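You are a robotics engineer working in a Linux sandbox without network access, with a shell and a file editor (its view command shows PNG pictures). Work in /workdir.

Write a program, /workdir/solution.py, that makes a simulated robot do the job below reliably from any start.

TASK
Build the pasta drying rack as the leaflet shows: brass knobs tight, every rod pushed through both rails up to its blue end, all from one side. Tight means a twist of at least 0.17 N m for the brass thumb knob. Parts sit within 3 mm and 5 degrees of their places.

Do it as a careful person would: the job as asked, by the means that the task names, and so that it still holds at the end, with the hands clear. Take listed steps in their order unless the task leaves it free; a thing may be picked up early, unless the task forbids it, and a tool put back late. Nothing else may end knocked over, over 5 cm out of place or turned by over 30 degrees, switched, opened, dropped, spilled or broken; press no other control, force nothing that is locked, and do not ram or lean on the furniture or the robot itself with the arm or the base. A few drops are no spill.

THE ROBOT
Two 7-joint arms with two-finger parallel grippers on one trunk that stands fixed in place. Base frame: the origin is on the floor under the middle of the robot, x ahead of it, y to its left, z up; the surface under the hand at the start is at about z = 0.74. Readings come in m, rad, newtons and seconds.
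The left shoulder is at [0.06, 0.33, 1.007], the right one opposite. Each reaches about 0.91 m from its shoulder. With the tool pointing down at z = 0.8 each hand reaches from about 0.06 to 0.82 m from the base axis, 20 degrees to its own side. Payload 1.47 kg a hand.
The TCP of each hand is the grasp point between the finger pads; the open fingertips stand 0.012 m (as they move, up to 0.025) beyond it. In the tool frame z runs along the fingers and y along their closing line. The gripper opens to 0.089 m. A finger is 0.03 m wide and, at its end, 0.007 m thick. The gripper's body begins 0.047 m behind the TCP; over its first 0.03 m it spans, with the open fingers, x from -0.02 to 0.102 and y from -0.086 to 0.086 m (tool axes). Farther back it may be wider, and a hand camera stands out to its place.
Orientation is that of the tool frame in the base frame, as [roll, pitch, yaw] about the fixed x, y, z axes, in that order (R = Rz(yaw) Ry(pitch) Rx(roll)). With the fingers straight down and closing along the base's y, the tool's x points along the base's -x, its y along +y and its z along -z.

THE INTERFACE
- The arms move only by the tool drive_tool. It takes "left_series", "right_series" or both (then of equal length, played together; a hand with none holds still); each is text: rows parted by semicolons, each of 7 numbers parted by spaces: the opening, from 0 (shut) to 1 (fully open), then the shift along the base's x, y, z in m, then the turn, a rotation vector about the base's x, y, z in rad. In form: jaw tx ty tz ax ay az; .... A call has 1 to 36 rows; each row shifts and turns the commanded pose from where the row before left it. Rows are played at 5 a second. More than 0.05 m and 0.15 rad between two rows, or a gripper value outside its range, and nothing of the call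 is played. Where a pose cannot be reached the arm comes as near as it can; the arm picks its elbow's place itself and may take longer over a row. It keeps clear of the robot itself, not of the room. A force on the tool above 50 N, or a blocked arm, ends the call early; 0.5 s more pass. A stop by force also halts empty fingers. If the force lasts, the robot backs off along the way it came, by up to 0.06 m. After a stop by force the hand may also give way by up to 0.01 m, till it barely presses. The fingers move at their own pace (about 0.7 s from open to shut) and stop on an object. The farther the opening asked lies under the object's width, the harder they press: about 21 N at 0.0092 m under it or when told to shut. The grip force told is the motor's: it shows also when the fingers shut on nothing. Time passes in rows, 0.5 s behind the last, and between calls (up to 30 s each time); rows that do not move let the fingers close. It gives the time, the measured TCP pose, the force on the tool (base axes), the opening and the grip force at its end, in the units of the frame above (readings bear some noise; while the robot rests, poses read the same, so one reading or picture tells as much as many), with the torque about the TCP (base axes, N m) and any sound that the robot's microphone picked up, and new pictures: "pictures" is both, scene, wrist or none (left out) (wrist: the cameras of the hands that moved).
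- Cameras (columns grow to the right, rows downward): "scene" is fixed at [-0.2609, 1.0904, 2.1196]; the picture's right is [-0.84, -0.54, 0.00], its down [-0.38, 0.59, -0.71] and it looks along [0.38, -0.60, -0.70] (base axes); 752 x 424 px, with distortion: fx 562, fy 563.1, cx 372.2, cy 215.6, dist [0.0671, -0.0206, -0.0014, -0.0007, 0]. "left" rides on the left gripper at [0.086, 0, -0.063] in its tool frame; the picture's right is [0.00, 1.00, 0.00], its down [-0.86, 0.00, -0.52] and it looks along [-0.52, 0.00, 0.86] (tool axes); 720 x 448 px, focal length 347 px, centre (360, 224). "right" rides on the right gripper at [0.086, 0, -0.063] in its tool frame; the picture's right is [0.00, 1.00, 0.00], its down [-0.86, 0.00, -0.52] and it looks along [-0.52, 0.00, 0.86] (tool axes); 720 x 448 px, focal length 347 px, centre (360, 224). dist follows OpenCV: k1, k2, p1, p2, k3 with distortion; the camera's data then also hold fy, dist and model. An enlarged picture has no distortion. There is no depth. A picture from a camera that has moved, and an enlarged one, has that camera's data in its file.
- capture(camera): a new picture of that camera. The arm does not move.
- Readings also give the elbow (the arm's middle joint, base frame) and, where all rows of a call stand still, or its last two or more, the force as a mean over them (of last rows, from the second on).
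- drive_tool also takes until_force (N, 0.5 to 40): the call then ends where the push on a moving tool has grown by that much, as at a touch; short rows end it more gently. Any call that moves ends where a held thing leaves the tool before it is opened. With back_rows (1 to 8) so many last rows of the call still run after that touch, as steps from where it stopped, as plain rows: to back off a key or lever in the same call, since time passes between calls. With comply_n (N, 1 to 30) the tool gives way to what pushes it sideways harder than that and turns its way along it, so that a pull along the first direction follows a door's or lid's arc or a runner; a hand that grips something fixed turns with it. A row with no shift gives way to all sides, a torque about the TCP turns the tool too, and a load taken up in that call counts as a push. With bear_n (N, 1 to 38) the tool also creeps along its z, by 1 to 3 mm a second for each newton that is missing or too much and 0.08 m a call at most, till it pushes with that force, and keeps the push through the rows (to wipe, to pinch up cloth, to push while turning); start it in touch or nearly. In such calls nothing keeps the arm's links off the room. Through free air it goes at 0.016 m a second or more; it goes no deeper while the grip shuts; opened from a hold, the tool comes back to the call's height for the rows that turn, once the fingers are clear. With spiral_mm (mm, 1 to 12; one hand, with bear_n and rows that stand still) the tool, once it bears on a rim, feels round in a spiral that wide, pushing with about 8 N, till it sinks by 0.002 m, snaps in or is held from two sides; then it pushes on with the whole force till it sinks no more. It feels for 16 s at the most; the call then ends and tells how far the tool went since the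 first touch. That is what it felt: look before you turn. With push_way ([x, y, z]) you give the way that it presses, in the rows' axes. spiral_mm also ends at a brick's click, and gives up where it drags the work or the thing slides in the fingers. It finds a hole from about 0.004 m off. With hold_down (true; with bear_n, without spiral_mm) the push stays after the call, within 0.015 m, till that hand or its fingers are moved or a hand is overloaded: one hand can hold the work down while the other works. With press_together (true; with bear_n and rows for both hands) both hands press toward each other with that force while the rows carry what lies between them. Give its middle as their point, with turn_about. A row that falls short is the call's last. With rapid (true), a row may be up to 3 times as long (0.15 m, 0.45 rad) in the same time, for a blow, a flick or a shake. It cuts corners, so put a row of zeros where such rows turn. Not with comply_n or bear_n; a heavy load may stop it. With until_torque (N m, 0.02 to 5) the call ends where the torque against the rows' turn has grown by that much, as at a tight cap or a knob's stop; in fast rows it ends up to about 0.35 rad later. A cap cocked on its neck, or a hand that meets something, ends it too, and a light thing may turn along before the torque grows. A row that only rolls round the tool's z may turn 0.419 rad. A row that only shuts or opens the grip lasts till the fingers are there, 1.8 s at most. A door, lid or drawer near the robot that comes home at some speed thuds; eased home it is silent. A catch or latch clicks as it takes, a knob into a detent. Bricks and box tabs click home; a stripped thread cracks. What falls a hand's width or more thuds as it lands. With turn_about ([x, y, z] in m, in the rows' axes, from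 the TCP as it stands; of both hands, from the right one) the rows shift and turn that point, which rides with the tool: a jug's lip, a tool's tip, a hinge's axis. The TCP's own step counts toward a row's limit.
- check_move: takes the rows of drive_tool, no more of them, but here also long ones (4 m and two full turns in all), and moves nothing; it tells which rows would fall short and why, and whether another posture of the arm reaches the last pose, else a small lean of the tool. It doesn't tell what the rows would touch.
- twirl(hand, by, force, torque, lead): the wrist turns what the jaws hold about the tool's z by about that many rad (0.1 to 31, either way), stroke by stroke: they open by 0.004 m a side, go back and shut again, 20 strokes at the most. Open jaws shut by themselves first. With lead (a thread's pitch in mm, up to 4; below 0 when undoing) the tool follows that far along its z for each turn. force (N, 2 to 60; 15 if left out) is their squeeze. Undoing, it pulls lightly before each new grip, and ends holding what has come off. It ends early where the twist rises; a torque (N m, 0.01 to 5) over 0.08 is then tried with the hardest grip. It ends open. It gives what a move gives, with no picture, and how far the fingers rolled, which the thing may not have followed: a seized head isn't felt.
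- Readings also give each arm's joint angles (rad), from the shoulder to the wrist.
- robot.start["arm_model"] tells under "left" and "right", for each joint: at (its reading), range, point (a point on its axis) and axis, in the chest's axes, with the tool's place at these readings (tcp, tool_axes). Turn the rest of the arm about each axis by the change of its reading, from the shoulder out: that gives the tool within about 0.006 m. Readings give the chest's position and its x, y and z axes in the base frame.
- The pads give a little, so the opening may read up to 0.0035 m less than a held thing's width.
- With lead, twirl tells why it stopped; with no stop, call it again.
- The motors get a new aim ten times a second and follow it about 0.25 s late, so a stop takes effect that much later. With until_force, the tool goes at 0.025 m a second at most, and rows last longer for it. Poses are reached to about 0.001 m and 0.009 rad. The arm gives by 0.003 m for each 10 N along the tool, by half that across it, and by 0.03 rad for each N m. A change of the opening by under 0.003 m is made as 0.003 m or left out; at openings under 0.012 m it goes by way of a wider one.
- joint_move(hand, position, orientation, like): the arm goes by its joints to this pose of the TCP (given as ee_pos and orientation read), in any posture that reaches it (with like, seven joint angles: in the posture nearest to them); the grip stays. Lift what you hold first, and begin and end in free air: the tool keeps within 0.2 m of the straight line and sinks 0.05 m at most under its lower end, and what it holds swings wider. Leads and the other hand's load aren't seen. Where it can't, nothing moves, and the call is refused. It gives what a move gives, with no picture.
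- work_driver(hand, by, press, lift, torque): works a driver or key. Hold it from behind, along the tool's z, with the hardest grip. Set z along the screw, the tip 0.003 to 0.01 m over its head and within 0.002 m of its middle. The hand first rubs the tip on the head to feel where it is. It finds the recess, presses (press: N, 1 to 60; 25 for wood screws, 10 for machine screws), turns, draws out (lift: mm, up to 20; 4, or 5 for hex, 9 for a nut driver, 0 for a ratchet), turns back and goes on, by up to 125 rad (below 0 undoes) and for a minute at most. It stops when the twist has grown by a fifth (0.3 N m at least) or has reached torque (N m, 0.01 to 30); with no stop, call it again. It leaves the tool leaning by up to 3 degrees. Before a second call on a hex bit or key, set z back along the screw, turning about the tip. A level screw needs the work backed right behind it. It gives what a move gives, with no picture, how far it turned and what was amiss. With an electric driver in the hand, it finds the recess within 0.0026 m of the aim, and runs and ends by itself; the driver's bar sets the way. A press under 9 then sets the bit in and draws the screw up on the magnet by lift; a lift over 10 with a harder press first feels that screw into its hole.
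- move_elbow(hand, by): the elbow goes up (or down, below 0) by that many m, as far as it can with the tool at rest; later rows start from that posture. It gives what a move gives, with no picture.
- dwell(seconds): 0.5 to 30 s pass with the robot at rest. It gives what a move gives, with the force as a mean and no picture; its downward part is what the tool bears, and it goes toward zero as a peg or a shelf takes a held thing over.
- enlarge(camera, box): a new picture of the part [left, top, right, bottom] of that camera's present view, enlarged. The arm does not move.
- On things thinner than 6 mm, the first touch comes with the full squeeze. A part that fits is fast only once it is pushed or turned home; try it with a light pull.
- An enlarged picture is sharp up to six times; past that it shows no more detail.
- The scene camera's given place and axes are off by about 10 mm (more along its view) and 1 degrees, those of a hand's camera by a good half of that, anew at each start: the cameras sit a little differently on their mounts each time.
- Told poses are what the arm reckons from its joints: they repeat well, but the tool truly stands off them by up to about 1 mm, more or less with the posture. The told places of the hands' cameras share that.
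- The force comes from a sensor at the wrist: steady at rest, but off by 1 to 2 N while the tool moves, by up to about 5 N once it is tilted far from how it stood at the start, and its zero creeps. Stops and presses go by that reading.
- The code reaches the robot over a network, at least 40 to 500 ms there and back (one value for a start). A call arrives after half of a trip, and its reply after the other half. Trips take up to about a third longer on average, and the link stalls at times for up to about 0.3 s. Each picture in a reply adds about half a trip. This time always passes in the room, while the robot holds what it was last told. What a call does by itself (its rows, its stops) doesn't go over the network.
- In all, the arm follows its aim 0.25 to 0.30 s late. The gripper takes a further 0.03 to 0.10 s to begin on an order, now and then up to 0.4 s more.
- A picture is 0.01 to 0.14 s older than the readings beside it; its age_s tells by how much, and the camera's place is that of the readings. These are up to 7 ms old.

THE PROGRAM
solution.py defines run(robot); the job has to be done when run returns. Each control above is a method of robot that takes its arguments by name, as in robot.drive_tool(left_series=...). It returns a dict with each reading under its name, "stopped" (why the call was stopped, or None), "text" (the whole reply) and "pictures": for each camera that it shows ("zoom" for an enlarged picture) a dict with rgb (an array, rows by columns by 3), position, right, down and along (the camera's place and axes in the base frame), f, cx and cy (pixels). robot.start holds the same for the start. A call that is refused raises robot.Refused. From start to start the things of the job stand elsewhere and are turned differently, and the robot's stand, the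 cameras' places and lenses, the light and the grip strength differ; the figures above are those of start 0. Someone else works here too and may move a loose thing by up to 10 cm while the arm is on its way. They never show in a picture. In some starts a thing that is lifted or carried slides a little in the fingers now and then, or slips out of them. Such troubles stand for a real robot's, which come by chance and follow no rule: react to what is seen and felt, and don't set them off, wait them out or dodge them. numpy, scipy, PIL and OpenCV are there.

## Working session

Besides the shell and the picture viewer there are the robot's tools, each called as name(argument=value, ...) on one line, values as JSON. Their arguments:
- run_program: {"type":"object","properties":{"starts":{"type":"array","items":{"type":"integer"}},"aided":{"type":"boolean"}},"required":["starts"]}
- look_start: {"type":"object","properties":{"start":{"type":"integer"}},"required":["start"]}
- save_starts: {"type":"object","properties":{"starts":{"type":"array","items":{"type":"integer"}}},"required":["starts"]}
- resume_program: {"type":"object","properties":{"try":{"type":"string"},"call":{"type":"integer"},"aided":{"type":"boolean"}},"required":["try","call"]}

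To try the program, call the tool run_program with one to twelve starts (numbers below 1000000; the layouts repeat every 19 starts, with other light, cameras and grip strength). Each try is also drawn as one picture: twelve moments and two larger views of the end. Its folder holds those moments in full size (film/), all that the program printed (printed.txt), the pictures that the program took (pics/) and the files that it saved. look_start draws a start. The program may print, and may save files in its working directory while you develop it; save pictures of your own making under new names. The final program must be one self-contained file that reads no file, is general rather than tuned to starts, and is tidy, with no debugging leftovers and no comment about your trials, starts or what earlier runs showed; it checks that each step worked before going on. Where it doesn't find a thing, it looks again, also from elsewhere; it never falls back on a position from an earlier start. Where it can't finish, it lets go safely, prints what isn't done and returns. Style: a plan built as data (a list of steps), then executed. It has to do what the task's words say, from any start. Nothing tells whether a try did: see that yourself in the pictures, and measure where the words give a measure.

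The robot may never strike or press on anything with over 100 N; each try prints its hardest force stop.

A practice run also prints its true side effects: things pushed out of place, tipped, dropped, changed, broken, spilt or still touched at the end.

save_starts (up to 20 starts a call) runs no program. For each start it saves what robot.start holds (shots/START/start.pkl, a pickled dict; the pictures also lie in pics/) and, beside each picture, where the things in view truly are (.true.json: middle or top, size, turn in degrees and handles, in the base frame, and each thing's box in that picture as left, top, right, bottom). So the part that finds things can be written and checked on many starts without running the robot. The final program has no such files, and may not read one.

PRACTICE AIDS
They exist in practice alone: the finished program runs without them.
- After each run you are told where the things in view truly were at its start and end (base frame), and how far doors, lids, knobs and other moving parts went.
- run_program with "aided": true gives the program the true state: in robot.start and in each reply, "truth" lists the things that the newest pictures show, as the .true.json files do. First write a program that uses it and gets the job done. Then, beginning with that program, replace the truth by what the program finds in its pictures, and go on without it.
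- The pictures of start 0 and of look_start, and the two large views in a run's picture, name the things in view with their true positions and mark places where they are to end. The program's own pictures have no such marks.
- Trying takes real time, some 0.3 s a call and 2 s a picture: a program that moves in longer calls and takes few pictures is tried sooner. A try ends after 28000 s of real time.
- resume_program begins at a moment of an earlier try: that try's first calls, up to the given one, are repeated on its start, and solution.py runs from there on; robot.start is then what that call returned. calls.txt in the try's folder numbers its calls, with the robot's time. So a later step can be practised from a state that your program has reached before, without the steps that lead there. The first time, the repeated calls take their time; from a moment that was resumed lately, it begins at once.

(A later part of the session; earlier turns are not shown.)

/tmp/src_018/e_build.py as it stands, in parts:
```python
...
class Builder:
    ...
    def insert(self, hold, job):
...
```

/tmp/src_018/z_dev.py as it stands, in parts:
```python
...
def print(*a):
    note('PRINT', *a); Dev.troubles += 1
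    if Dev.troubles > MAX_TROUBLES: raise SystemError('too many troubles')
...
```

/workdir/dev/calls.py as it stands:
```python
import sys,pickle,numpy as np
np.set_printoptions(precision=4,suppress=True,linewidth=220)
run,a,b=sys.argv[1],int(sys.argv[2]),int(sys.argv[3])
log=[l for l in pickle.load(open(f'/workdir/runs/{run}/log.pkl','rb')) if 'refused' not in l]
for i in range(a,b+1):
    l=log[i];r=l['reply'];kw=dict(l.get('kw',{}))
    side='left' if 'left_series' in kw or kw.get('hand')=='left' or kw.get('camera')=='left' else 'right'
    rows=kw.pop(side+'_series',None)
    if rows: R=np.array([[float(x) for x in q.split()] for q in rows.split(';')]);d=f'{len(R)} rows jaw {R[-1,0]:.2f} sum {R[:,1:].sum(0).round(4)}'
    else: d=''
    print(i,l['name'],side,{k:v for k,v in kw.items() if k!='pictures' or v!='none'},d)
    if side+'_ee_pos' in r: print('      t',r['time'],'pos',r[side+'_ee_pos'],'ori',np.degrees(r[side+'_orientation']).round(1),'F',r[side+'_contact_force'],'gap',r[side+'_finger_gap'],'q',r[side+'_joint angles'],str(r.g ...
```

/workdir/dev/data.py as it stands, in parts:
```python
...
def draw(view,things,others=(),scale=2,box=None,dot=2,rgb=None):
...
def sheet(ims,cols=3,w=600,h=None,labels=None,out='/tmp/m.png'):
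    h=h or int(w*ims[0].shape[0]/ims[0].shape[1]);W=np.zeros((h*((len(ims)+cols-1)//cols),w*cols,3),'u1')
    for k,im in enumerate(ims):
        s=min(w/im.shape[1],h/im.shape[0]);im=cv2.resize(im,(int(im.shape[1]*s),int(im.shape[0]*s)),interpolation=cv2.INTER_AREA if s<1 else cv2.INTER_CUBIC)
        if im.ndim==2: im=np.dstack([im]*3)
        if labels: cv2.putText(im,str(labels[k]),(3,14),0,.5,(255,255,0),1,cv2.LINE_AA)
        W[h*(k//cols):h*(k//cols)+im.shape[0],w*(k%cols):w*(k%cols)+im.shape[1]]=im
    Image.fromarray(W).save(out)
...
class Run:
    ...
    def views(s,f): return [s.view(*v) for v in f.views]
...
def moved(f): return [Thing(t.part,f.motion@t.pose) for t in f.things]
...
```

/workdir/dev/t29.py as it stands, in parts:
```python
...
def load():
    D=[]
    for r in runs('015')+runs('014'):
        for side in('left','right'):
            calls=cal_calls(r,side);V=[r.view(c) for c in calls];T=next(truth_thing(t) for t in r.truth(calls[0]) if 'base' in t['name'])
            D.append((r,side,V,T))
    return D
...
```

```bash
cd /workdir; python3 dev/calls.py 018_start79 176 186; python3 dev/calls.py 018_start80 219 229; python3 - <<'E'
import pickle
r=pickle.load(open('/workdir/shots/80/start.pkl','rb'))
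print(r['arm_model']['right'])
E
grep -l "out of reach" runs/01[4-8]*/out.txt
```

```text
176 drive_tool left {} 1 rows jaw 0.00 sum [0. 0. 0. 0. 0. 0.]
      t 429.8 pos [0.6736, -0.0636, 0.9891] ori [-179.8  -29.   -32.1] F [0.0, -0.2, -0.1] gap 0.0 q [0.225, 0.593, 0.466, 1.412, -0.4, 0.703, 0.237] None
177 drive_tool left {} 1 rows jaw 0.00 sum [ 0.0223 -0.0134 -0.0084  0.      0.      0.    ]
      t 430.9 pos [0.6954, -0.0769, 0.9803] ori [-179.8  -29.   -32.1] F [0.1, 0.0, -0.7] gap 0.0 q [0.274, 0.703, 0.445, 1.257, -0.417, 0.749, 0.227] None
178 drive_tool left {'until_force': 4.5} 13 rows jaw 0.00 sum [ 0.      0.     -0.0268  0.      0.      0.    ]
      t 433.9 pos [0.6958, -0.0767, 0.9664] ori [-179.8  -29.3  -32.1] F [-0.3, -0.1, 0.4] gap 0.0 q [0.274, 0.71, 0.435, 1.288, -0.426, 0.705, 0.237] stopped in row 11 (left hand): the force on the tool changed by as muc
179 drive_tool left {} 2 rows jaw 0.00 sum [-0.0125  0.0077  0.0262  0.      0.      0.    ]
      t 435.2 pos [0.6829, -0.0688, 0.9924] ori [-179.6  -29.   -32.1] F [0.0, -0.3, 0.1] gap 0.0 q [0.251, 0.634, 0.454, 1.335, -0.4, 0.74, 0.229] None
180 drive_tool left {} 13 rows jaw 0.00 sum [-0.3234  0.4907  0.0974  0.15    0.508   0.534 ]
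      t 438.6 pos [0.3593, 0.4215, 1.0897] ori [179.8   0.1   0.3] F [-0.1, -0.5, -0.6] gap 0.0 q [-0.384, -0.555, 0.061, 2.197, 0.035, 1.503, -0.33] None
181 drive_tool right {} 19 rows jaw 0.39 sum [ 0.3082  0.332  -0.0932  0.      0.      2.473 ]
      t 444.0 pos [0.6679, -0.0889, 0.9968] ori [-179.5   -0.3  141.2] F [0.1, 0.1, -0.3] gap 0.0348 q [3.026, -1.042, -1.81, 0.859, -1.016, 1.756, -1.737] None
182 drive_tool right {'pictures': 'wrist'} 2 rows jaw 0.39 sum [0. 0. 0. 0. 0. 0.]
      t 445.9 pos [0.6678, -0.0875, 0.9956] ori [-179.5   -0.3  141.2] F [0.2, 0.3, -0.2] gap 0.0348 q [3.03, -1.044, -1.812, 0.857, -1.016, 1.756, -1.735] None
183 drive_tool right {} 1 rows jaw 0.39 sum [ 0.0265  0.0118 -0.025   0.      0.      0.002 ]
      t 447.6 pos [0.6768, -0.0838, 0.9856] ori [-179.7   -0.3  141.5] F [-0.2, 0.4, 0.0] gap 0.0348 q [3.061, -1.159, -1.616, 0.784, -1.237, 1.834, -1.731] None
184 drive_tool right {} 1 rows jaw 0.50 sum [0. 0. 0. 0. 0. 0.]
      t 448.7 pos [0.6771, -0.0846, 0.9863] ori [-179.7   -0.3  141.5] F [0.1, 0.2, -0.2] gap 0.0448 q [3.061, -1.159, -1.616, 0.785, -1.236, 1.833, -1.731] None
185 drive_tool right {} 3 rows jaw 0.50 sum [-0.0256 -0.0103  0.05    0.      0.      0.    ]
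      t 450.1 pos [0.6517, -0.095, 1.0364] ori [-179.8   -0.3  141.4] F [0.1, 0.3, 0.0] gap 0.0448 q [2.993, -1.073, -1.564, 0.852, -1.183, 1.899, -1.696] None
186 drive_tool right {} 19 rows jaw 0.50 sum [-0.2913 -0.3264  0.0537 -0.008  -0.01   -2.471 ]
      t 454.8 pos [0.3604, -0.4211, 1.0896] ori [180.   -0.2  -0.3] F [0.3, 0.1, -0.4] gap 0.0448 q [1.183, -1.096, -0.759, 2.126, -0.702, 1.878, 0.525] None
219 drive_tool left {'pictures': 'wrist'} 2 rows jaw 0.38 sum [0. 0. 0. 0. 0. 0.]
      t 532.6 pos [0.448, 0.5198, 1.0627] ori [179.8 -24.9 -47.8] F [1.0, 0.0, 0.4] gap 0.0341 q [0.394, -0.389, -0.909, 2.07, 0.126, 1.215, -1.367] None
220 drive_tool left {} 8 rows jaw 0.38 sum [-0.087  -0.0996  0.028   0.202   0.426   0.804 ]
      t 540.9 pos [0.3603, 0.4199, 1.0908] ori [179.8  -0.3  -0.1] F [0.4, -0.1, -0.3] gap 0.0341 q [0.061, -0.583, -0.251, 2.196, -0.133, 1.51, -0.145] None
221 drive_tool right {} 20 rows jaw 0.39 sum [ 0.3055  0.3438 -0.0932  0.      0.      2.491 ]
      t 545.7 pos [0.6661, -0.0763, 1.0057] ori [180.    0.  142.7] F [-0.4, 0.1, 2.0] gap 0.0348 q [3.063, -1.122, -1.613, 0.799, -1.211, 1.85, -1.73] None
222 drive_tool right {'pictures': 'wrist'} 2 rows jaw 0.39 sum [0. 0. 0. 0. 0. 0.]
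      t 546.8 pos [0.6658, -0.0764, 1.0059] ori [-179.9    0.2  142.7] F [-0.5, 0.0, 1.7] gap 0.0348 q [3.063, -1.121, -1.614, 0.801, -1.213, 1.85, -1.726] None
223 drive_tool right {} 1 rows jaw 0.39 sum [ 0.0107  0.0035 -0.0369  0.      0.     -0.001 ]
      t 548.3 pos [0.6763, -0.0728, 0.9688] ori [-179.9    0.2  142.6] F [-0.2, -0.2, 1.4] gap 0.0348 q [3.054, -1.175, -1.635, 0.834, -1.234, 1.789, -1.719] None
224 drive_tool right {'until_force': 6} 1 rows jaw 0.39 sum [ 0.    0.   -0.02  0.    0.    0.  ]
      t 549.8 pos [0.6766, -0.0725, 0.9494] ori [-179.9    0.2  142.6] F [-0.1, 0.2, 1.7] gap 0.0348 q [3.014, -1.197, -1.635, 0.908, -1.237, 1.751, -1.693] None
225 twirl right {'hand': 'right', 'by': 12, 'force': 20, 'torque': 0.26, 'lead': 1.0} 
      t 561.5 pos [0.6767, -0.072, 0.9496] ori [180.    0.2 134.2] F [-0.1, 0.3, 1.3] gap 0.0356 q [3.014, -1.192, -1.648, 0.909, -1.225, 1.742, -1.546] the twist at the wrist rose to the torque asked for
226 drive_tool right {} 2 rows jaw 0.40 sum [-0.0001  0.      0.025   0.      0.      0.    ]
      t 562.7 pos [0.6758, -0.0722, 0.975] ori [180.    0.1 134.2] F [-0.5, 0.1, 1.8] gap 0.0356 q [3.061, -1.161, -1.649, 0.822, -1.216, 1.791, -1.578] None
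227 drive_tool right {} 1 rows jaw 0.00 sum [0. 0. 0. 0. 0. 0.]
      t 564.1 pos [0.676, -0.0725, 0.9749] ori [180.    0.2 134.2] F [-0.5, 0.0, 1.6] gap 0.0 q [3.061, -1.161, -1.649, 0.822, -1.216, 1.791, -1.578] None
228 drive_tool right {} 1 rows jaw 0.00 sum [-0.0002  0.      0.0062  0.      0.      0.    ]
      t 565.0 pos [0.676, -0.0728, 0.9772] ori [180.    0.1 134.3] F [-0.4, 0.3, 1.4] gap 0.0 q [3.065, -1.157, -1.649, 0.813, -1.216, 1.796, -1.581] None
229 drive_tool right {} 1 rows jaw 0.11 sum [0. 0. 0. 0. 0. 0.]
      t 566.4 pos [0.6761, -0.0728, 0.9772] ori [180.    0.1 134.2] F [-0.4, 0.2, 1.4] gap 0.0099 q [3.067, -1.157, -1.649, 0.813, -1.216, 1.796, -1.581] None
{'at': [1.64113, -0.56898, -1.09467, 2.02912, -0.50405, 1.41703, -2.43962], 'range': [[-3.05433, 3.05433], [-2.02458, 2.05949], [-3.05433, 3.05433], [-0.05236, 3.15905], [-3.05433, 3.05433], [-1.65806, 3.10669], [-3.05433, 3.05433]], 'point': [[0.06, -0.33, 0.0], [0.06, -0.33, 0.0], [0.0711, -0.4875, 0.2468], [0.1162, -0.464, 0.2598], [0.4066, -0.267, 0.275], [0.4066, -0.267, 0.275], [0.4646, -0.2177, 0.1781]], 'axis': [[0.0, 0.0, 1.0], [-0.9975, -0.0702, 0.0], [0.0378, -0.5374, 0.8425], [-0.5098, 0.7148, 0.4788], [0.754, 0.6392, -0.1514], [-0.6464, 0.763, 0.0016], [0.0003, 0.0023, -1.0]], 'slides': [False, False, False, False, False, False, False], 'tcp': [0.4646, -0.2173, 0.0283], 'tool_axes': [[-1.0, -0.0009, -0.0003], [-0.0009, 1.0, 0.0023], [0.0003, 0.0023, -1.0]]}
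runs/014_start34/out.txt
runs/015_start47/out.txt
runs/017_start57/out.txt
runs/017_start59/out.txt
runs/017_start65/out.txt
runs/017_start70/out.txt
runs/018_start79/out.txt
runs/018_start80/out.txt
```

```bash
cd /workdir; cat > /tmp/m3.py <<'E'
import pickle,glob,numpy as np
np.set_printoptions(precision=2,suppress=True,linewidth=200)
for d in sorted(glob.glob('runs/018_*')):
    log=[l for l in pickle.load(open(d+'/log.pkl','rb')) if 'refused' not in l]
    nj=sum(l['name']=='joint_move' for l in log);print(d,'joint moves',nj)
    for side in('left','right'):
        prev=None
        for i,l in enumerate(log):
            r=l['reply']
            if side+'_joint angles' not in r: continue
            q=np.array(r[side+'_joint angles']);p=np.array(r[side+'_ee_pos'])
            if prev is not None and i>6 and max(abs(q[0]),abs(q[2]),abs(q[4]))>1.9 and max(abs(prev[0][0]),abs(prev[0][2]),abs(prev[0][4]))<=1.9: print('   ',side,i,l['tag'],prev[1],prev[0],'->',p,q)
            prev=q,p
E
python3 /tmp/m3.py
```

```text
runs/018_start76 joint moves 3
    right 144 mount leg (1, 1) [0.61 0.06 1.02] [ 1.29  0.91 -1.22  1.06  0.68  1.42  0.64] -> [ 0.36 -0.42  1.09] [ 2.2   0.65 -2.7   2.2   0.27  1.54 -0.59]
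    right 495 mount rod 0 [ 0.44 -0.41  0.81] [ 1.03 -0.68 -1.65  2.77 -0.1   0.2   0.87] -> [ 0.46 -0.39  0.78] [ 1.38 -0.72 -1.92  2.72 -0.07  0.02  0.85]
runs/018_start77 joint moves 4
    left 235 tighten (1, 1) [0.5  0.02 0.96] [-0.84 -0.94  1.51  2.43 -0.59  0.05  1.7 ] -> [0.55 0.02 1.  ] [-1.83 -0.58  2.1   1.46  0.5   1.39  1.79]
    left 247 tighten (1, 1) [0.55 0.02 0.95] [-1.69 -0.8   1.84  1.54  0.78  1.4   1.63] -> [0.55 0.02 0.95] [-2.1  -0.45  2.54  1.58  0.27  1.19 -2.26]
    left 249 tighten (1, 1) [0.55 0.02 0.95] [-1.69 -0.81  1.84  1.54  0.79  1.39  1.63] -> [0.55 0.02 0.95] [-2.11 -0.45  2.55  1.58  0.26  1.19 -2.26]
    left 251 tighten (1, 1) [0.55 0.02 0.95] [-1.7  -0.79  1.86  1.54  0.77  1.38  1.64] -> [0.55 0.02 0.95] [-2.12 -0.45  2.57  1.58  0.25  1.19 -2.25]
    left 253 tighten (1, 1) [0.55 0.02 0.95] [-1.69 -0.79  1.86  1.55  0.77  1.38  1.64] -> [0.55 0.02 0.95] [-2.13 -0.45  2.58  1.58  0.25  1.19 -2.25]
    left 255 tighten (1, 1) [0.55 0.02 0.95] [-1.7  -0.8   1.85  1.54  0.78  1.39  1.63] -> [0.55 0.02 0.94] [-1.92 -0.55  2.28  1.57  0.43  1.23 -2.18]
runs/018_start78 joint moves 3
    left 170 mount knob (1, -1) [0.53 0.45 0.81] [ 0.02  0.26 -0.05  2.35  1.73 -0.1  -1.52] -> [0.55 0.45 0.77] [ 0.19  0.43 -0.26  2.21  2.03 -0.01 -1.8 ]
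    right 182 tighten (1, -1) [ 0.36 -0.42  1.09] [ 0.95 -0.91 -0.73  2.15 -0.56  1.73  0.35] -> [ 0.67 -0.12  1.  ] [ 2.89 -1.   -1.8   1.   -0.98  1.7  -1.7 ]
runs/018_start79 joint moves 4
    left 125 mount knob (1, -1) [0.57 0.1  0.97] [ 1.07  0.41 -0.78  1.63  0.29  1.23  0.2 ] -> [0.5  0.37 0.81] [ 2.47 -0.15 -2.55  2.74  0.12 -0.25 -0.23]
    left 129 mount knob (1, -1) [0.48 0.37 0.85] [ 1.89  0.31 -1.8   2.66  1.48  0.23 -1.25] -> [0.36 0.42 1.09] [ 1.87  0.77 -2.52  2.17  0.41  1.62 -0.76]
    left 163 mount knob (1, -1) [0.53 0.25 0.98] [-0.34  0.    0.52  2.   -0.    1.14 -1.16] -> [0.49 0.28 0.81] [-0.61  0.16  0.55  2.49 -1.91  0.04  1.81]
    left 324 tighten (-1, -1) [ 0.39 -0.07  0.96] [-0.47 -0.93  1.5   2.45 -0.47  0.26  1.67] -> [ 0.44 -0.07  1.  ] [-1.41 -0.48  1.99  1.62  0.46  1.33  1.79]
    left 350 mount knob (-1, 1) [ 0.44 -0.07  0.99] [-1.35 -0.59  1.86  1.63  0.58  1.36 -0.26] -> [0.71 0.35 0.81] [-2.55 -1.08  2.13  1.31  0.92  1.24 -0.47]
    right 181 tighten (1, -1) [ 0.36 -0.42  1.09] [ 0.97 -0.94 -0.73  2.15 -0.58  1.74  0.37] -> [ 0.67 -0.09  1.  ] [ 3.03 -1.04 -1.81  0.86 -1.02  1.76 -1.74]
runs/018_start80 joint moves 4
    left 134 mount knob (1, -1) [0.41 0.38 0.81] [ 0.96 -0.56 -1.48  2.81 -0.9   0.32 -0.23] -> [0.42 0.38 0.77] [ 1.41 -0.41 -1.91  2.77 -0.92  0.09 -0.18]
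    right 221 tighten (1, -1) [ 0.36 -0.42  1.1 ] [ 0.78 -0.8  -0.66  2.13 -0.46  1.68  0.23] -> [ 0.67 -0.08  1.01] [ 3.06 -1.12 -1.61  0.8  -1.21  1.85 -1.73]
runs/018_start81 joint moves 7
    left 116 mount leg (-1, -1) [0.25 0.05 0.8 ] [-0.19 -0.8   1.82  2.74 -0.52  0.52  2.27] -> [0.32 0.06 0.77] [-0.45 -1.1   1.98  2.74 -0.17  0.16  2.01]
    left 119 mount leg (-1, -1) [0.32 0.06 0.81] [-0.33 -1.03  1.81  2.79 -0.19  0.23  1.91] -> [ 0.39 -0.14  0.91] [-1.96 -0.85  2.44  1.09  0.77  1.82  0.5 ]
    left 298 mount knob (1, 1) [0.57 0.33 0.84] [-1.22  0.97  1.39  1.98 -0.9   1.11 -0.99] -> [0.36 0.42 1.09] [-2.33  0.83  2.46  2.17 -0.48  1.67  0.26]
    right 244 mount knob (1, 1) [0.61 0.03 1.07] [ 1.23  0.83 -1.18  1.    0.59  1.49  0.65] -> [ 0.36 -0.42  1.09] [ 2.28  0.62 -2.75  2.2   0.23  1.53 -0.55]
    right 361 mount knob (1, 1) [0.61 0.03 1.07] [ 1.24  0.81 -1.16  1.02  0.59  1.48  0.66] -> [ 0.36 -0.42  1.09] [ 2.27  0.62 -2.74  2.19  0.23  1.54 -0.55]
runs/018_start82 joint moves 3
    left 222 mount leg (-1, -1) [0.51 0.56 0.81] [-0.45  0.65 -0.01  1.55 -0.02  1.37 -0.06] -> [ 0.38 -0.04  0.9 ] [ 0.06  0.01  0.57  2.54  1.97  0.79 -2.54]
    left 275 mount leg (-1, 1) [0.36 0.19 0.8 ] [ 0.23  0.    0.74  2.88 -1.7   0.99  2.83] -> [0.42 0.21 0.77] [ 0.12  0.27  0.58  2.75 -2.04  1.09  2.9 ]
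    right 258 mount leg (-1, 1) [ 0.36 -0.42  1.09] [ 0.94 -0.92 -0.73  2.15 -0.56  1.73  0.34] -> [0.37 0.07 1.03] [ 2.48 -0.42 -1.45  1.91 -0.24  1.12 -0.77]
    right 330 tighten (1, -1) [ 0.36 -0.42  1.09] [ 0.93 -0.91 -0.72  2.16 -0.56  1.72  0.33] -> [ 0.63 -0.04  1.  ] [ 3.06 -0.99 -1.84  0.96 -0.95  1.71 -1.74]
runs/018_start83 joint moves 8
    left 306 mount rail 1 [0.56 0.19 0.98] [-1.72 -0.48  1.78  1.79  0.49  1.28  0.81] -> [0.57 0.15 0.98] [-1.93 -0.42  2.08  1.68  0.39  1.27 -0.27]
    right 194 mount rail 1 [0.5  0.13 1.04] [ 1.64  0.86 -1.35  1.22  0.68  1.41  0.6 ] -> [ 0.36 -0.42  1.09] [ 2.3   0.62 -2.76  2.2   0.22  1.52 -0.53]
runs/018_start84 joint moves 7
    left 60 mount leg (1, -1) [0.56 0.3  0.93] [-0.67 -0.14  0.79  2.62  0.17 -0.07  0.  ] -> [ 0.64 -0.21  0.95] [-1.85 -1.    2.32  1.12  0.29  0.67  0.65]
    left 189 mount knob (1, -1) [ 0.53 -0.02  0.97] [-0.24  0.95  1.46  1.43 -0.93  1.57  1.02] -> [0.48 0.36 0.81] [-1.82  1.33  1.53  2.68 -1.95  1.02  1.02]
    left 196 mount knob (1, -1) [0.47 0.36 0.86] [-1.89  1.3   1.73  2.7  -1.74  1.06  0.96] -> [0.36 0.42 1.09] [-1.94  1.1   2.38  2.12 -0.71  1.89  0.53]
    left 236 mount knob (1, -1) [0.5  0.36 0.82] [-1.07  0.25  1.24  2.63  1.2  -0.3  -1.18] -> [ 0.62 -0.19  0.98] [-1.82 -0.95  2.12  1.14  0.92  0.93 -0.29]
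    right 216 mount knob (1, -1) [ 0.36 -0.42  1.09] [ 0.98 -0.94 -0.73  2.15 -0.58  1.75  0.38] -> [ 0.62 -0.24  1.08] [ 2.14 -0.8  -1.5   1.51 -0.68  1.43 -0.5 ]
    right 250 tighten (1, -1) [ 0.36 -0.42  1.09] [ 0.98 -0.94 -0.73  2.15 -0.58  1.75  0.39] -> [ 0.63 -0.2   1.  ] [ 2.5  -0.98 -1.6   1.36 -0.98  1.67 -1.56]
    right 402 mount rod 3 [ 0.36 -0.42  1.09] [ 0.59 -0.73 -0.58  2.18 -0.37  1.59  0.12] -> [ 0.48 -0.52  0.82] [ 1.51 -0.46 -2.09  2.27  0.16  0.7   0.76]
runs/018_start85 joint moves 4
    left 167 mount knob (1, -1) [0.51 0.03 0.97] [ 1.23  0.3  -0.73  1.73  0.22  1.19  0.72] -> [0.46 0.29 0.81] [ 0.43  0.09 -0.43  2.47 -2.52 -0.07  2.54]
    right 212 mount knob (1, 1) [ 0.68 -0.1   0.99] [ 0.82  0.92 -1.05  0.93  0.76  1.61  2.06] -> [ 0.36 -0.42  1.09] [ 2.29  0.62 -2.75  2.19  0.23  1.53 -0.54]
runs/018_start86 joint moves 5
    left 119 mount leg (1, 1) [0.59 0.19 0.84] [ 0.07  0.83  0.57  1.33 -0.75  1.65 -0.48] -> [0.63 0.04 0.9 ] [ 0.13  0.39  0.38  1.98 -1.96  0.44  2.1 ]
    left 184 mount knob (1, -1) [0.53 0.05 0.97] [ 1.48  0.51 -1.17  1.7   0.49  1.26  0.1 ] -> [0.45 0.41 0.81] [ 1.94  0.07 -2.07  2.79  0.31  0.05 -0.17]
    left 197 tighten (1, -1) [ 0.63 -0.12  0.99] [ 1.26  0.91 -1.1   1.14  0.9   1.17 -0.34] -> [0.36 0.42 1.09] [ 2.03  0.69 -2.6   2.18  0.34  1.59 -0.66]
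    left 345 mount knob (-1, 1) [0.61 0.47 0.97] [-0.97  0.46  0.9   1.6  -0.38  1.27 -0.93] -> [0.55 0.47 0.78] [-0.84  0.45  0.63  2.52 -2.73  0.98  2.77]
    right 412 mount rod 3 [ 0.59 -0.36  0.92] [ 1.85 -0.67 -1.86  1.89 -0.22  1.04  1.7 ] -> [ 0.61 -0.17  0.92] [ 2.28 -0.65 -1.94  1.87 -0.23  0.86  2.02]
runs/018_start87 joint moves 6
    left 268 mount leg (1, 1) [0.42 0.16 1.07] [-0.71 -1.04  0.87  2.34  0.71  1.19  0.04] -> [0.68 0.22 1.07] [-1.94 -0.48  1.86  1.64  0.63  0.97 -0.39]
    left 470 mount leg (1, 1) [0.42 0.16 1.07] [-0.59 -0.95  0.84  2.36  0.59  1.1   0.13] -> [0.68 0.22 1.07] [-2.01 -0.39  1.99  1.66  0.5   0.92 -0.31]
    left 589 mount leg (1, 1) [0.36 0.42 1.09] [-0.65 -0.57  0.25  2.19  0.13  1.51 -0.44] -> [ 0.6  -0.13  0.96] [-1.69 -0.8   2.19  1.45  0.41  0.77  0.46]
    right 121 mount leg (1, 1) [ 0.61 -0.69  0.99] [-0.14  0.96 -1.08  0.87  0.81  1.64  0.87] -> [ 0.36 -0.42  1.09] [ 1.82  0.78 -2.49  2.17  0.44  1.64 -0.8 ]
    right 277 mount leg (1, 1) [ 0.36 -0.42  1.09] [ 0.93 -0.89 -0.72  2.15 -0.55  1.72  0.34] -> [ 0.65 -0.    1.03] [ 3.02 -0.91 -1.95  0.99 -0.67  1.46 -0.65]
    right 338 mount leg (1, 1) [ 0.36 -0.42  1.09] [ 0.89 -0.88 -0.71  2.16 -0.53  1.71  0.31] -> [ 0.65 -0.    1.03] [ 3.02 -0.89 -1.98  1.   -0.64  1.44 -0.65]
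    right 355 mount leg (1, 1) [ 0.36 -0.42  1.09] [ 0.89 -0.87 -0.71  2.15 -0.53  1.71  0.31] -> [ 0.65 -0.63  0.99] [ 2.17 -1.02 -1.88  0.89 -0.96  1.7  -0.82]
    right 359 mount leg (1, 1) [ 0.36 -0.42  1.09] [ 0.86 -0.85 -0.7   2.16 -0.51  1.69  0.29] -> [ 0.63 -0.66  0.99] [ 2.2  -0.94 -2.12  0.86 -0.76  1.64  0.28]
    right 363 mount leg (1, 1) [ 0.36 -0.42  1.09] [ 0.81 -0.83 -0.68  2.17 -0.49  1.67  0.26] -> [ 0.62 -0.68  0.99] [ 2.21 -0.88 -2.32  0.88 -0.59  1.58  1.42]
    right 367 mount leg (1, 1) [ 0.36 -0.42  1.09] [ 0.76 -0.8  -0.66  2.17 -0.46  1.65  0.23] -> [ 0.63 -0.65  0.99] [ 2.16 -0.97 -2.    0.89 -0.86  1.66 -0.85]
    right 371 mount leg (1, 1) [ 0.36 -0.42  1.09] [ 0.73 -0.78 -0.65  2.17 -0.44  1.64  0.21] -> [ 0.62 -0.68  0.99] [ 2.16 -0.9  -2.2   0.91 -0.69  1.6   0.27]
    right 416 mount leg (1, 1) [ 0.36 -0.42  1.09] [ 0.93 -0.9  -0.72  2.15 -0.55  1.72  0.33] -> [ 0.65 -0.    1.03] [ 3.01 -0.91 -1.94  1.   -0.67  1.45 -0.65]
    right 479 mount leg (1, 1) [ 0.36 -0.42  1.09] [ 0.9  -0.88 -0.71  2.16 -0.54  1.71  0.32] -> [ 0.65 -0.    1.03] [ 3.03 -0.9  -1.98  0.99 -0.64  1.45 -0.65]
    right 538 mount leg (1, 1) [ 0.36 -0.42  1.09] [ 0.84 -0.85 -0.7   2.16 -0.5   1.68  0.28] -> [ 0.65 -0.    1.03] [ 3.04 -0.87 -2.04  1.   -0.59  1.42 -0.67]
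```

```bash
cd /workdir; for s in 83 87 82; do grep -n -m1 -B14 -A5 "sits badly" runs/018_start$s/out.txt | cut -c1-250; echo; done
```

```text
39-   hold left [0.628 0.398 0.827] grasp 0 lean [0. 0.] [0. 0.] roll -6 42 stretch 0.51 0.44
40-   c70 inspect leg 0.88 [-0.4 -0.1  0.  -0.   0.4 -1.8] true [-0.3 -2.7 -0. ] tilt 0
41-   c76 sight_load leg 0.89 [-1.5  0.1  1.8  0.1 -0.7 -0.2] true [-1.8 -1.9 -1.7] tilt 0
42-   c76 track_rack base 0.94 [ 0.7 -0.2 -0.2  0.1 -0.1  0.1] true [-0.5 -2.   0.2] tilt 0
43-   push leg home [-0.1 -0.1  1.8 -0.1  0.2 -0.1] touch [-0.3 -0.4  0.6]
44-   c81 track_rack base 0.96 [-0.3 -0.2 -0.1  0.  -0.1 -0. ] true [-0.2 -1.8  0.1] tilt 0
45-   c81 measure leg 0.89 [ 0.8  0.2 -0.4 -0.1  0.   0. ] true [-1.6 -1.3 -1.4] tilt 0
46-   short leg (-1, -1) 1.4
47-=== mount leg (-1, 1) t 176.3 call 81
48-   hold left [0.688 0.398 0.827] grasp 0 lean [ 0. -0.] [0. 0.] roll -6 23 stretch 0.57 0.35
49-   c83 inspect leg 0.88 [-0.4  0.1  0.   0.1  0.3  0. ] true [-0.3 -2.4 -0. ] tilt 0
50-   c89 sight_load leg 0.91 [ -0.4   0.  -22.1   0.1  -1.   -0.3] true [ 0.1 -1.5 -1. ] tilt 1
51-   c89 track_rack base 0.96 [ 0.1  0.1 -0.1 -0.1 -0.1  0.1] true [-0.4 -1.8  0.1] tilt 0
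52-   c92 sight_load leg 0.20 LOW [-1.6 -3.  -2.  -0.7  1.4  0.1] true [-4.  -5.5  1.4] tilt 0
53:PRINT Trouble in mount: the leg sits badly in the fingers
54-   TRUTH [('base', [0.534, 0.036, 0.754], -95.0, 0), (' leg', [0.653, -0.061, 0.84], -96.0, 0), (' leg', [0.669, 0.108, 0.84], -95.0, 0), (' leg', [0.398, -0.036, 0.84], -95.0, 0), (' leg', [0.414, 0.132, 0.897], -95.0, 0), ('rail', [0.568, 0.195,
55-   put_down [ 688.   397.4  889.     0.5    0.  -179.7] c 96
56-   c101 find_rack base 0.82 [-0.9 -2.3  0.5 -0.  -0.  -0.1] true [ 0.5  0.5 -0.5] tilt 0
57-   c101 track_rack base 0.96 [ 0.1 -0.1  0.4  0.1  0.1  0. ] true [ 0.4  0.5 -0.9] tilt 0
58-   c101 find_rack base 0.82 [ 0.5  0.5  0.5 -0.  -0.  -0.4] true [ 0.5  0.5 -0.5] tilt 0

33-   hold left [0.558 0.393 0.827] grasp 2 lean [  0. -20.] [ -2. -20.] roll -7 31 stretch 0.35 0.6
34-   c60 inspect leg 0.91 [ 0.5 -0.3 -0.   0.2 -0.1 -0.4] true [ 0.2  2.  -0. ] tilt 0
35-   c66 sight_load leg 0.84 [ 1.7 -0.  -3.6  0.  -0.1 -0.1] true [1.5 1.7 1.3] tilt 0
36-   c66 track_rack base 0.84 [-3.6 -2.5 -1.2  0.   0.3  0.1] true [1.1 1.2 1.2] tilt 0
37-   push leg home [-0.2 -0.2 -1.9  0.1 -0.3 -0.2] free [-1.2  0.   3.1]
38-   c71 track_rack base 0.91 [-0.3 -0.2 -0.7 -0.1  0.2  0. ] true [1.4 1.4 0.7] tilt 0
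39-   c71 measure leg 0.78 [ 0.3  0.2 -1.3  0.2 -0.3 -0.1] true [1.  1.1 3.2] tilt 0
40-   short leg (1, -1) -3.2
41-=== mount leg (1, 1) t 188.9 call 71
42-   hold left [0.617 0.393 0.827] grasp 1 lean [ -0. -10.] [ -1. -10.] roll -8 19 stretch 0.46 0.56
43-   c73 inspect leg 0.92 [-0.4 -0.3  0.   0.1  0.   1. ] true [ 0.2  2.1 -0. ] tilt 0
44-   c79 sight_load leg 0.82 [  1.    0.  -28.6   0.1   2.1   0.5] true [0.  2.1 2.8] tilt 1
45-   c79 track_rack base 0.90 [ 0.7 -0.3 -0.8  0.1  0.1 -0. ] true [0.7 1.7 0.8] tilt 0
46-   c82 sight_load leg 0.02 LOW [ 0.7  1.3  6.5  0.5 -2.7  0. ] true [ 3.8  3.8 -3.7] tilt 2
47:PRINT Trouble in mount: the leg sits badly in the fingers
48-   TRUTH [('base', [0.519, -0.031, 0.754], -97.0, 0), (' leg', [0.636, -0.131, 0.84], -97.0, 0), (' leg', [0.656, 0.039, 0.901], -97.0, 2), (' leg', [0.678, 0.395, 0.836], -90.0, 0), (' leg', [0.738, 0.395, 0.836], -90.0, 0), ('rail', [0.563, 0.14
49-   put_down [617.9 392.9 889.    0.2   0.1 179.7] c 86
50-   c91 find_rack base 0.55 LOW [ 4.5  2.5  0.2  0.2 -0.1 -0.1] true [-3.8 -0.8 -0.2] tilt 0
51-   c91 track_rack base 0.97 [-1.3  0.8  3.2 -0.1 -0.1 -0.1] true [-2.6 -1.6 -3.5] tilt 0
52-   c91 find_rack base 0.55 LOW [-0.5 -0.4  0.1  0.1 -0.2  0.3] true [-1.6 -2.7 -0.1] tilt 0

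28-   short leg (1, -1) 0.2
29-=== mount leg (1, 1) t 124.2 call 55
30-   hold left [0.518 0.445 0.827] grasp 0 lean [ 0. -0.] [-0.  0.] roll -15 26 stretch 0.41 0.53
31-   c57 inspect leg 0.87 [-0.2  0.   0.   0.2  0.3 -0. ] true [-0.4 -0.  -0. ] tilt 0
32-   c63 sight_load leg 0.89 [-0.  -0.2  0.7  0.  -1.   0.2] true [-0.7  0.3 -1. ] tilt 1
33-   c63 track_rack base 0.93 [-0.4 -0.3 -0.2  0.  -0.  -0. ] true [-0.5  0.   0.2] tilt 0
34-   push leg home [ 0.  -0.4  0.8 -0.2 -0.3 -0.3] touch [0.2 0.2 0.3]
35-   c68 track_rack base 0.90 [ 0.2  0.2 -0.2  0.1 -0.  -0. ] true [-0.7 -0.2  0.2] tilt 0
36-   c68 measure leg 0.90 [-0.2  0.6  0.1  0.   0.1 -0.2] true [-0.3  0.6 -0.9] tilt 0
37-   short leg (1, 1) 0.9
38-=== mount leg (-1, -1) t 148.3 call 68
39-   hold left [0.578 0.445 0.826] grasp 0 lean [-0. -0.] [0. 0.] roll -12 -32 stretch 0.47 0.45
40-   c70 inspect leg 0.85 [ 0.1  0.3  0.  -0.1  0.3 -1.3] true [-0.3 -0.2 -0. ] tilt 0
41-   c76 sight_load leg 0.41 LOW [  0.    0.2 -11.6  -0.4   1.1  -0. ] true [ -5.8  41.8 -36.2] tilt 25
42:PRINT Trouble in mount: the leg sits badly in the fingers
43-   TRUTH [('base', [0.496, 0.035, 0.754], -83.0, 0), (' leg', [0.634, -0.033, 0.84], -83.0, 0), (' leg', [0.613, 0.136, 0.84], -83.0, 0), (' leg', [0.374, -0.025, 0.853], -160.0, 25), (' leg', [0.638, 0.445, 0.836], -90.0, 0), ('rail', [0.55, 0.25
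44-   put_down [577.9 445.1 889.   -0.6  -0.2 179.2] c 80
45-   c85 find_rack base 0.88 [ 0.5  1.2  0.3 -0.   0.1  0.1] true [-1.2 -1.3 -0.3] tilt 0
46-   c85 track_rack base 0.97 [-0.1 -0.1  0.2  0.1 -0.1 -0. ] true [-1.1 -1.3 -0.5] tilt 0
47-   c85 find_rack base 0.88 [ 0.2  1.3  0.3 -0.   0.1 -0.5] true [-1.2 -1.3 -0.3] tilt 0
```

```bash
cd /workdir; cat > /tmp/v.py <<'E'
import sys;sys.path.insert(0,'dev')
from data import *
ims=[];L=[]
for a in sys.argv[1:]:
    name,calls=a.split(':');R=Run(name)
    for c in calls.split(','):
        who=None
        if '/' in c: c,who=c.split('/')
        f=[f for f in R.fits if f.call==int(c) and who in (None,f.who)][0]
        for v in R.views(f): ims.append(draw(v,moved(f),f.others,dot=2,rgb=v.rgb));L.append(f'{name} {c} {f.who} {f.share:.2f}')
sheet(ims,cols=4 if len(ims)>6 else 2 if len(ims)<5 else 3,w=480 if len(ims)>6 else 800 if len(ims)<5 else 640,labels=L)
E
cp /tmp/v.py dev/show_fits.py; python3 dev/show_fits.py 018_start83:89,92 018_start87:79,82 018_start82:76,63; python3 dev/calls.py 018_start83 84 97
```

```text
84 drive_tool left {'until_force': 8} 3 rows jaw 0.32 sum [ 0.0001  0.0002 -0.0749 -0.002  -0.005   0.001 ]
      t 185.1 pos [0.688, 0.396, 0.8838] ori [-179.9    0.1    0.2] F [0.0, 0.1, 0.7] gap 0.0281 q [0.014, 0.632, -0.162, 1.403, 0.105, 1.115, -0.161] None
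85 drive_tool left {} 1 rows jaw 0.00 sum [0. 0. 0. 0. 0. 0.]
      t 186.1 pos [0.6879, 0.3961, 0.8838] ori [-179.8   -0.4    0.2] F [0.0, 0.0, 0.2] gap 0.0182 q [0.016, 0.625, -0.162, 1.419, 0.103, 1.1, -0.159] None
86 drive_tool left {} 4 rows jaw 0.00 sum [0.    0.    0.045 0.    0.    0.   ]
      t 187.5 pos [0.6877, 0.3966, 0.9293] ori [-179.8   -0.4    0.2] F [-0.6, -0.4, -0.2] gap 0.0182 q [0.012, 0.59, -0.166, 1.342, 0.094, 1.21, -0.154] None
87 drive_tool left {} 12 rows jaw 0.00 sum [-0.2733 -0.263   0.0166  0.      0.006  -0.1   ]
      t 190.5 pos [0.4144, 0.133, 0.9463] ori [179.9   0.1  -5.2] F [0.2, 0.2, 0.2] gap 0.0182 q [0.394, -0.188, 0.106, 2.304, 0.026, 1.026, 0.394] None
88 drive_tool left {'pictures': 'wrist'} 2 rows jaw 0.00 sum [0. 0. 0. 0. 0. 0.]
      t 191.5 pos [0.4149, 0.1332, 0.9461] ori [179.9   0.1  -5.2] F [0.0, 0.2, 0.2] gap 0.0182 q [0.394, -0.187, 0.106, 2.304, 0.026, 1.026, 0.394] None
89 enlarge left {'camera': 'left', 'box': [311, 121, 391, 218]} 
90 drive_tool left {} 1 rows jaw 0.00 sum [-0.0013 -0.0005  0.0218  0.001  -0.019   0.004 ]
      t 192.8 pos [0.4135, 0.1327, 0.967] ori [179.9  -0.8  -5.2] F [0.3, -0.2, -0.7] gap 0.0182 q [0.394, -0.225, 0.11, 2.281, 0.023, 1.07, 0.4] None
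91 drive_tool left {'pictures': 'wrist'} 2 rows jaw 0.00 sum [0. 0. 0. 0. 0. 0.]
      t 193.8 pos [0.4137, 0.1326, 0.9674] ori [179.9  -0.9  -5.2] F [-0.2, 0.1, -0.4] gap 0.0182 q [0.394, -0.225, 0.11, 2.279, 0.023, 1.072, 0.4] None
92 enlarge left {'camera': 'left', 'box': [312, 115, 392, 205]} 
93 drive_tool left {} 12 rows jaw 0.00 sum [ 0.2732  0.263  -0.017   0.     -0.005   0.098 ]
      t 197.3 pos [0.6866, 0.3954, 0.9496] ori [-179.9   -1.1    0.5] F [-0.6, 0.0, -0.9] gap 0.0182 q [0.047, 0.567, -0.213, 1.326, 0.12, 1.241, -0.161] None
94 drive_tool left {'until_force': 4.5} 22 rows jaw 0.00 sum [ 0.     0.    -0.055  0.     0.     0.   ]
      t 202.0 pos [0.6868, 0.3957, 0.9066] ori [-179.9   -1.1    0.5] F [-0.3, 0.0, 0.6] gap 0.0182 q [0.045, 0.593, -0.204, 1.408, 0.126, 1.131, -0.168] stopped in row 19 (left hand): the force on the tool changed by as muc
95 drive_tool left {} 1 rows jaw 0.32 sum [0. 0. 0. 0. 0. 0.]
      t 203.0 pos [0.6868, 0.3957, 0.9065] ori [-179.9   -1.1    0.5] F [0.0, 0.0, 0.0] gap 0.0281 q [0.045, 0.593, -0.204, 1.408, 0.126, 1.133, -0.168] None
96 drive_tool left {} 3 rows jaw 0.32 sum [-0.001  -0.0001  0.05    0.      0.      0.    ]
      t 204.2 pos [0.6855, 0.3964, 0.9567] ori [-179.9   -1.4    0.5] F [-0.3, 0.0, -0.1] gap 0.0281 q [0.042, 0.555, -0.208, 1.326, 0.115, 1.248, -0.161] None
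97 drive_tool left {} 1 rows jaw 0.43 sum [0. 0. 0. 0. 0. 0.]
      t 205.2 pos [0.6859, 0.3953, 0.957] ori [-179.9   -1.4    0.5] F [-0.3, 0.1, 0.0] gap 0.038 q [0.042, 0.555, -0.206, 1.325, 0.115, 1.25, -0.159] None
```

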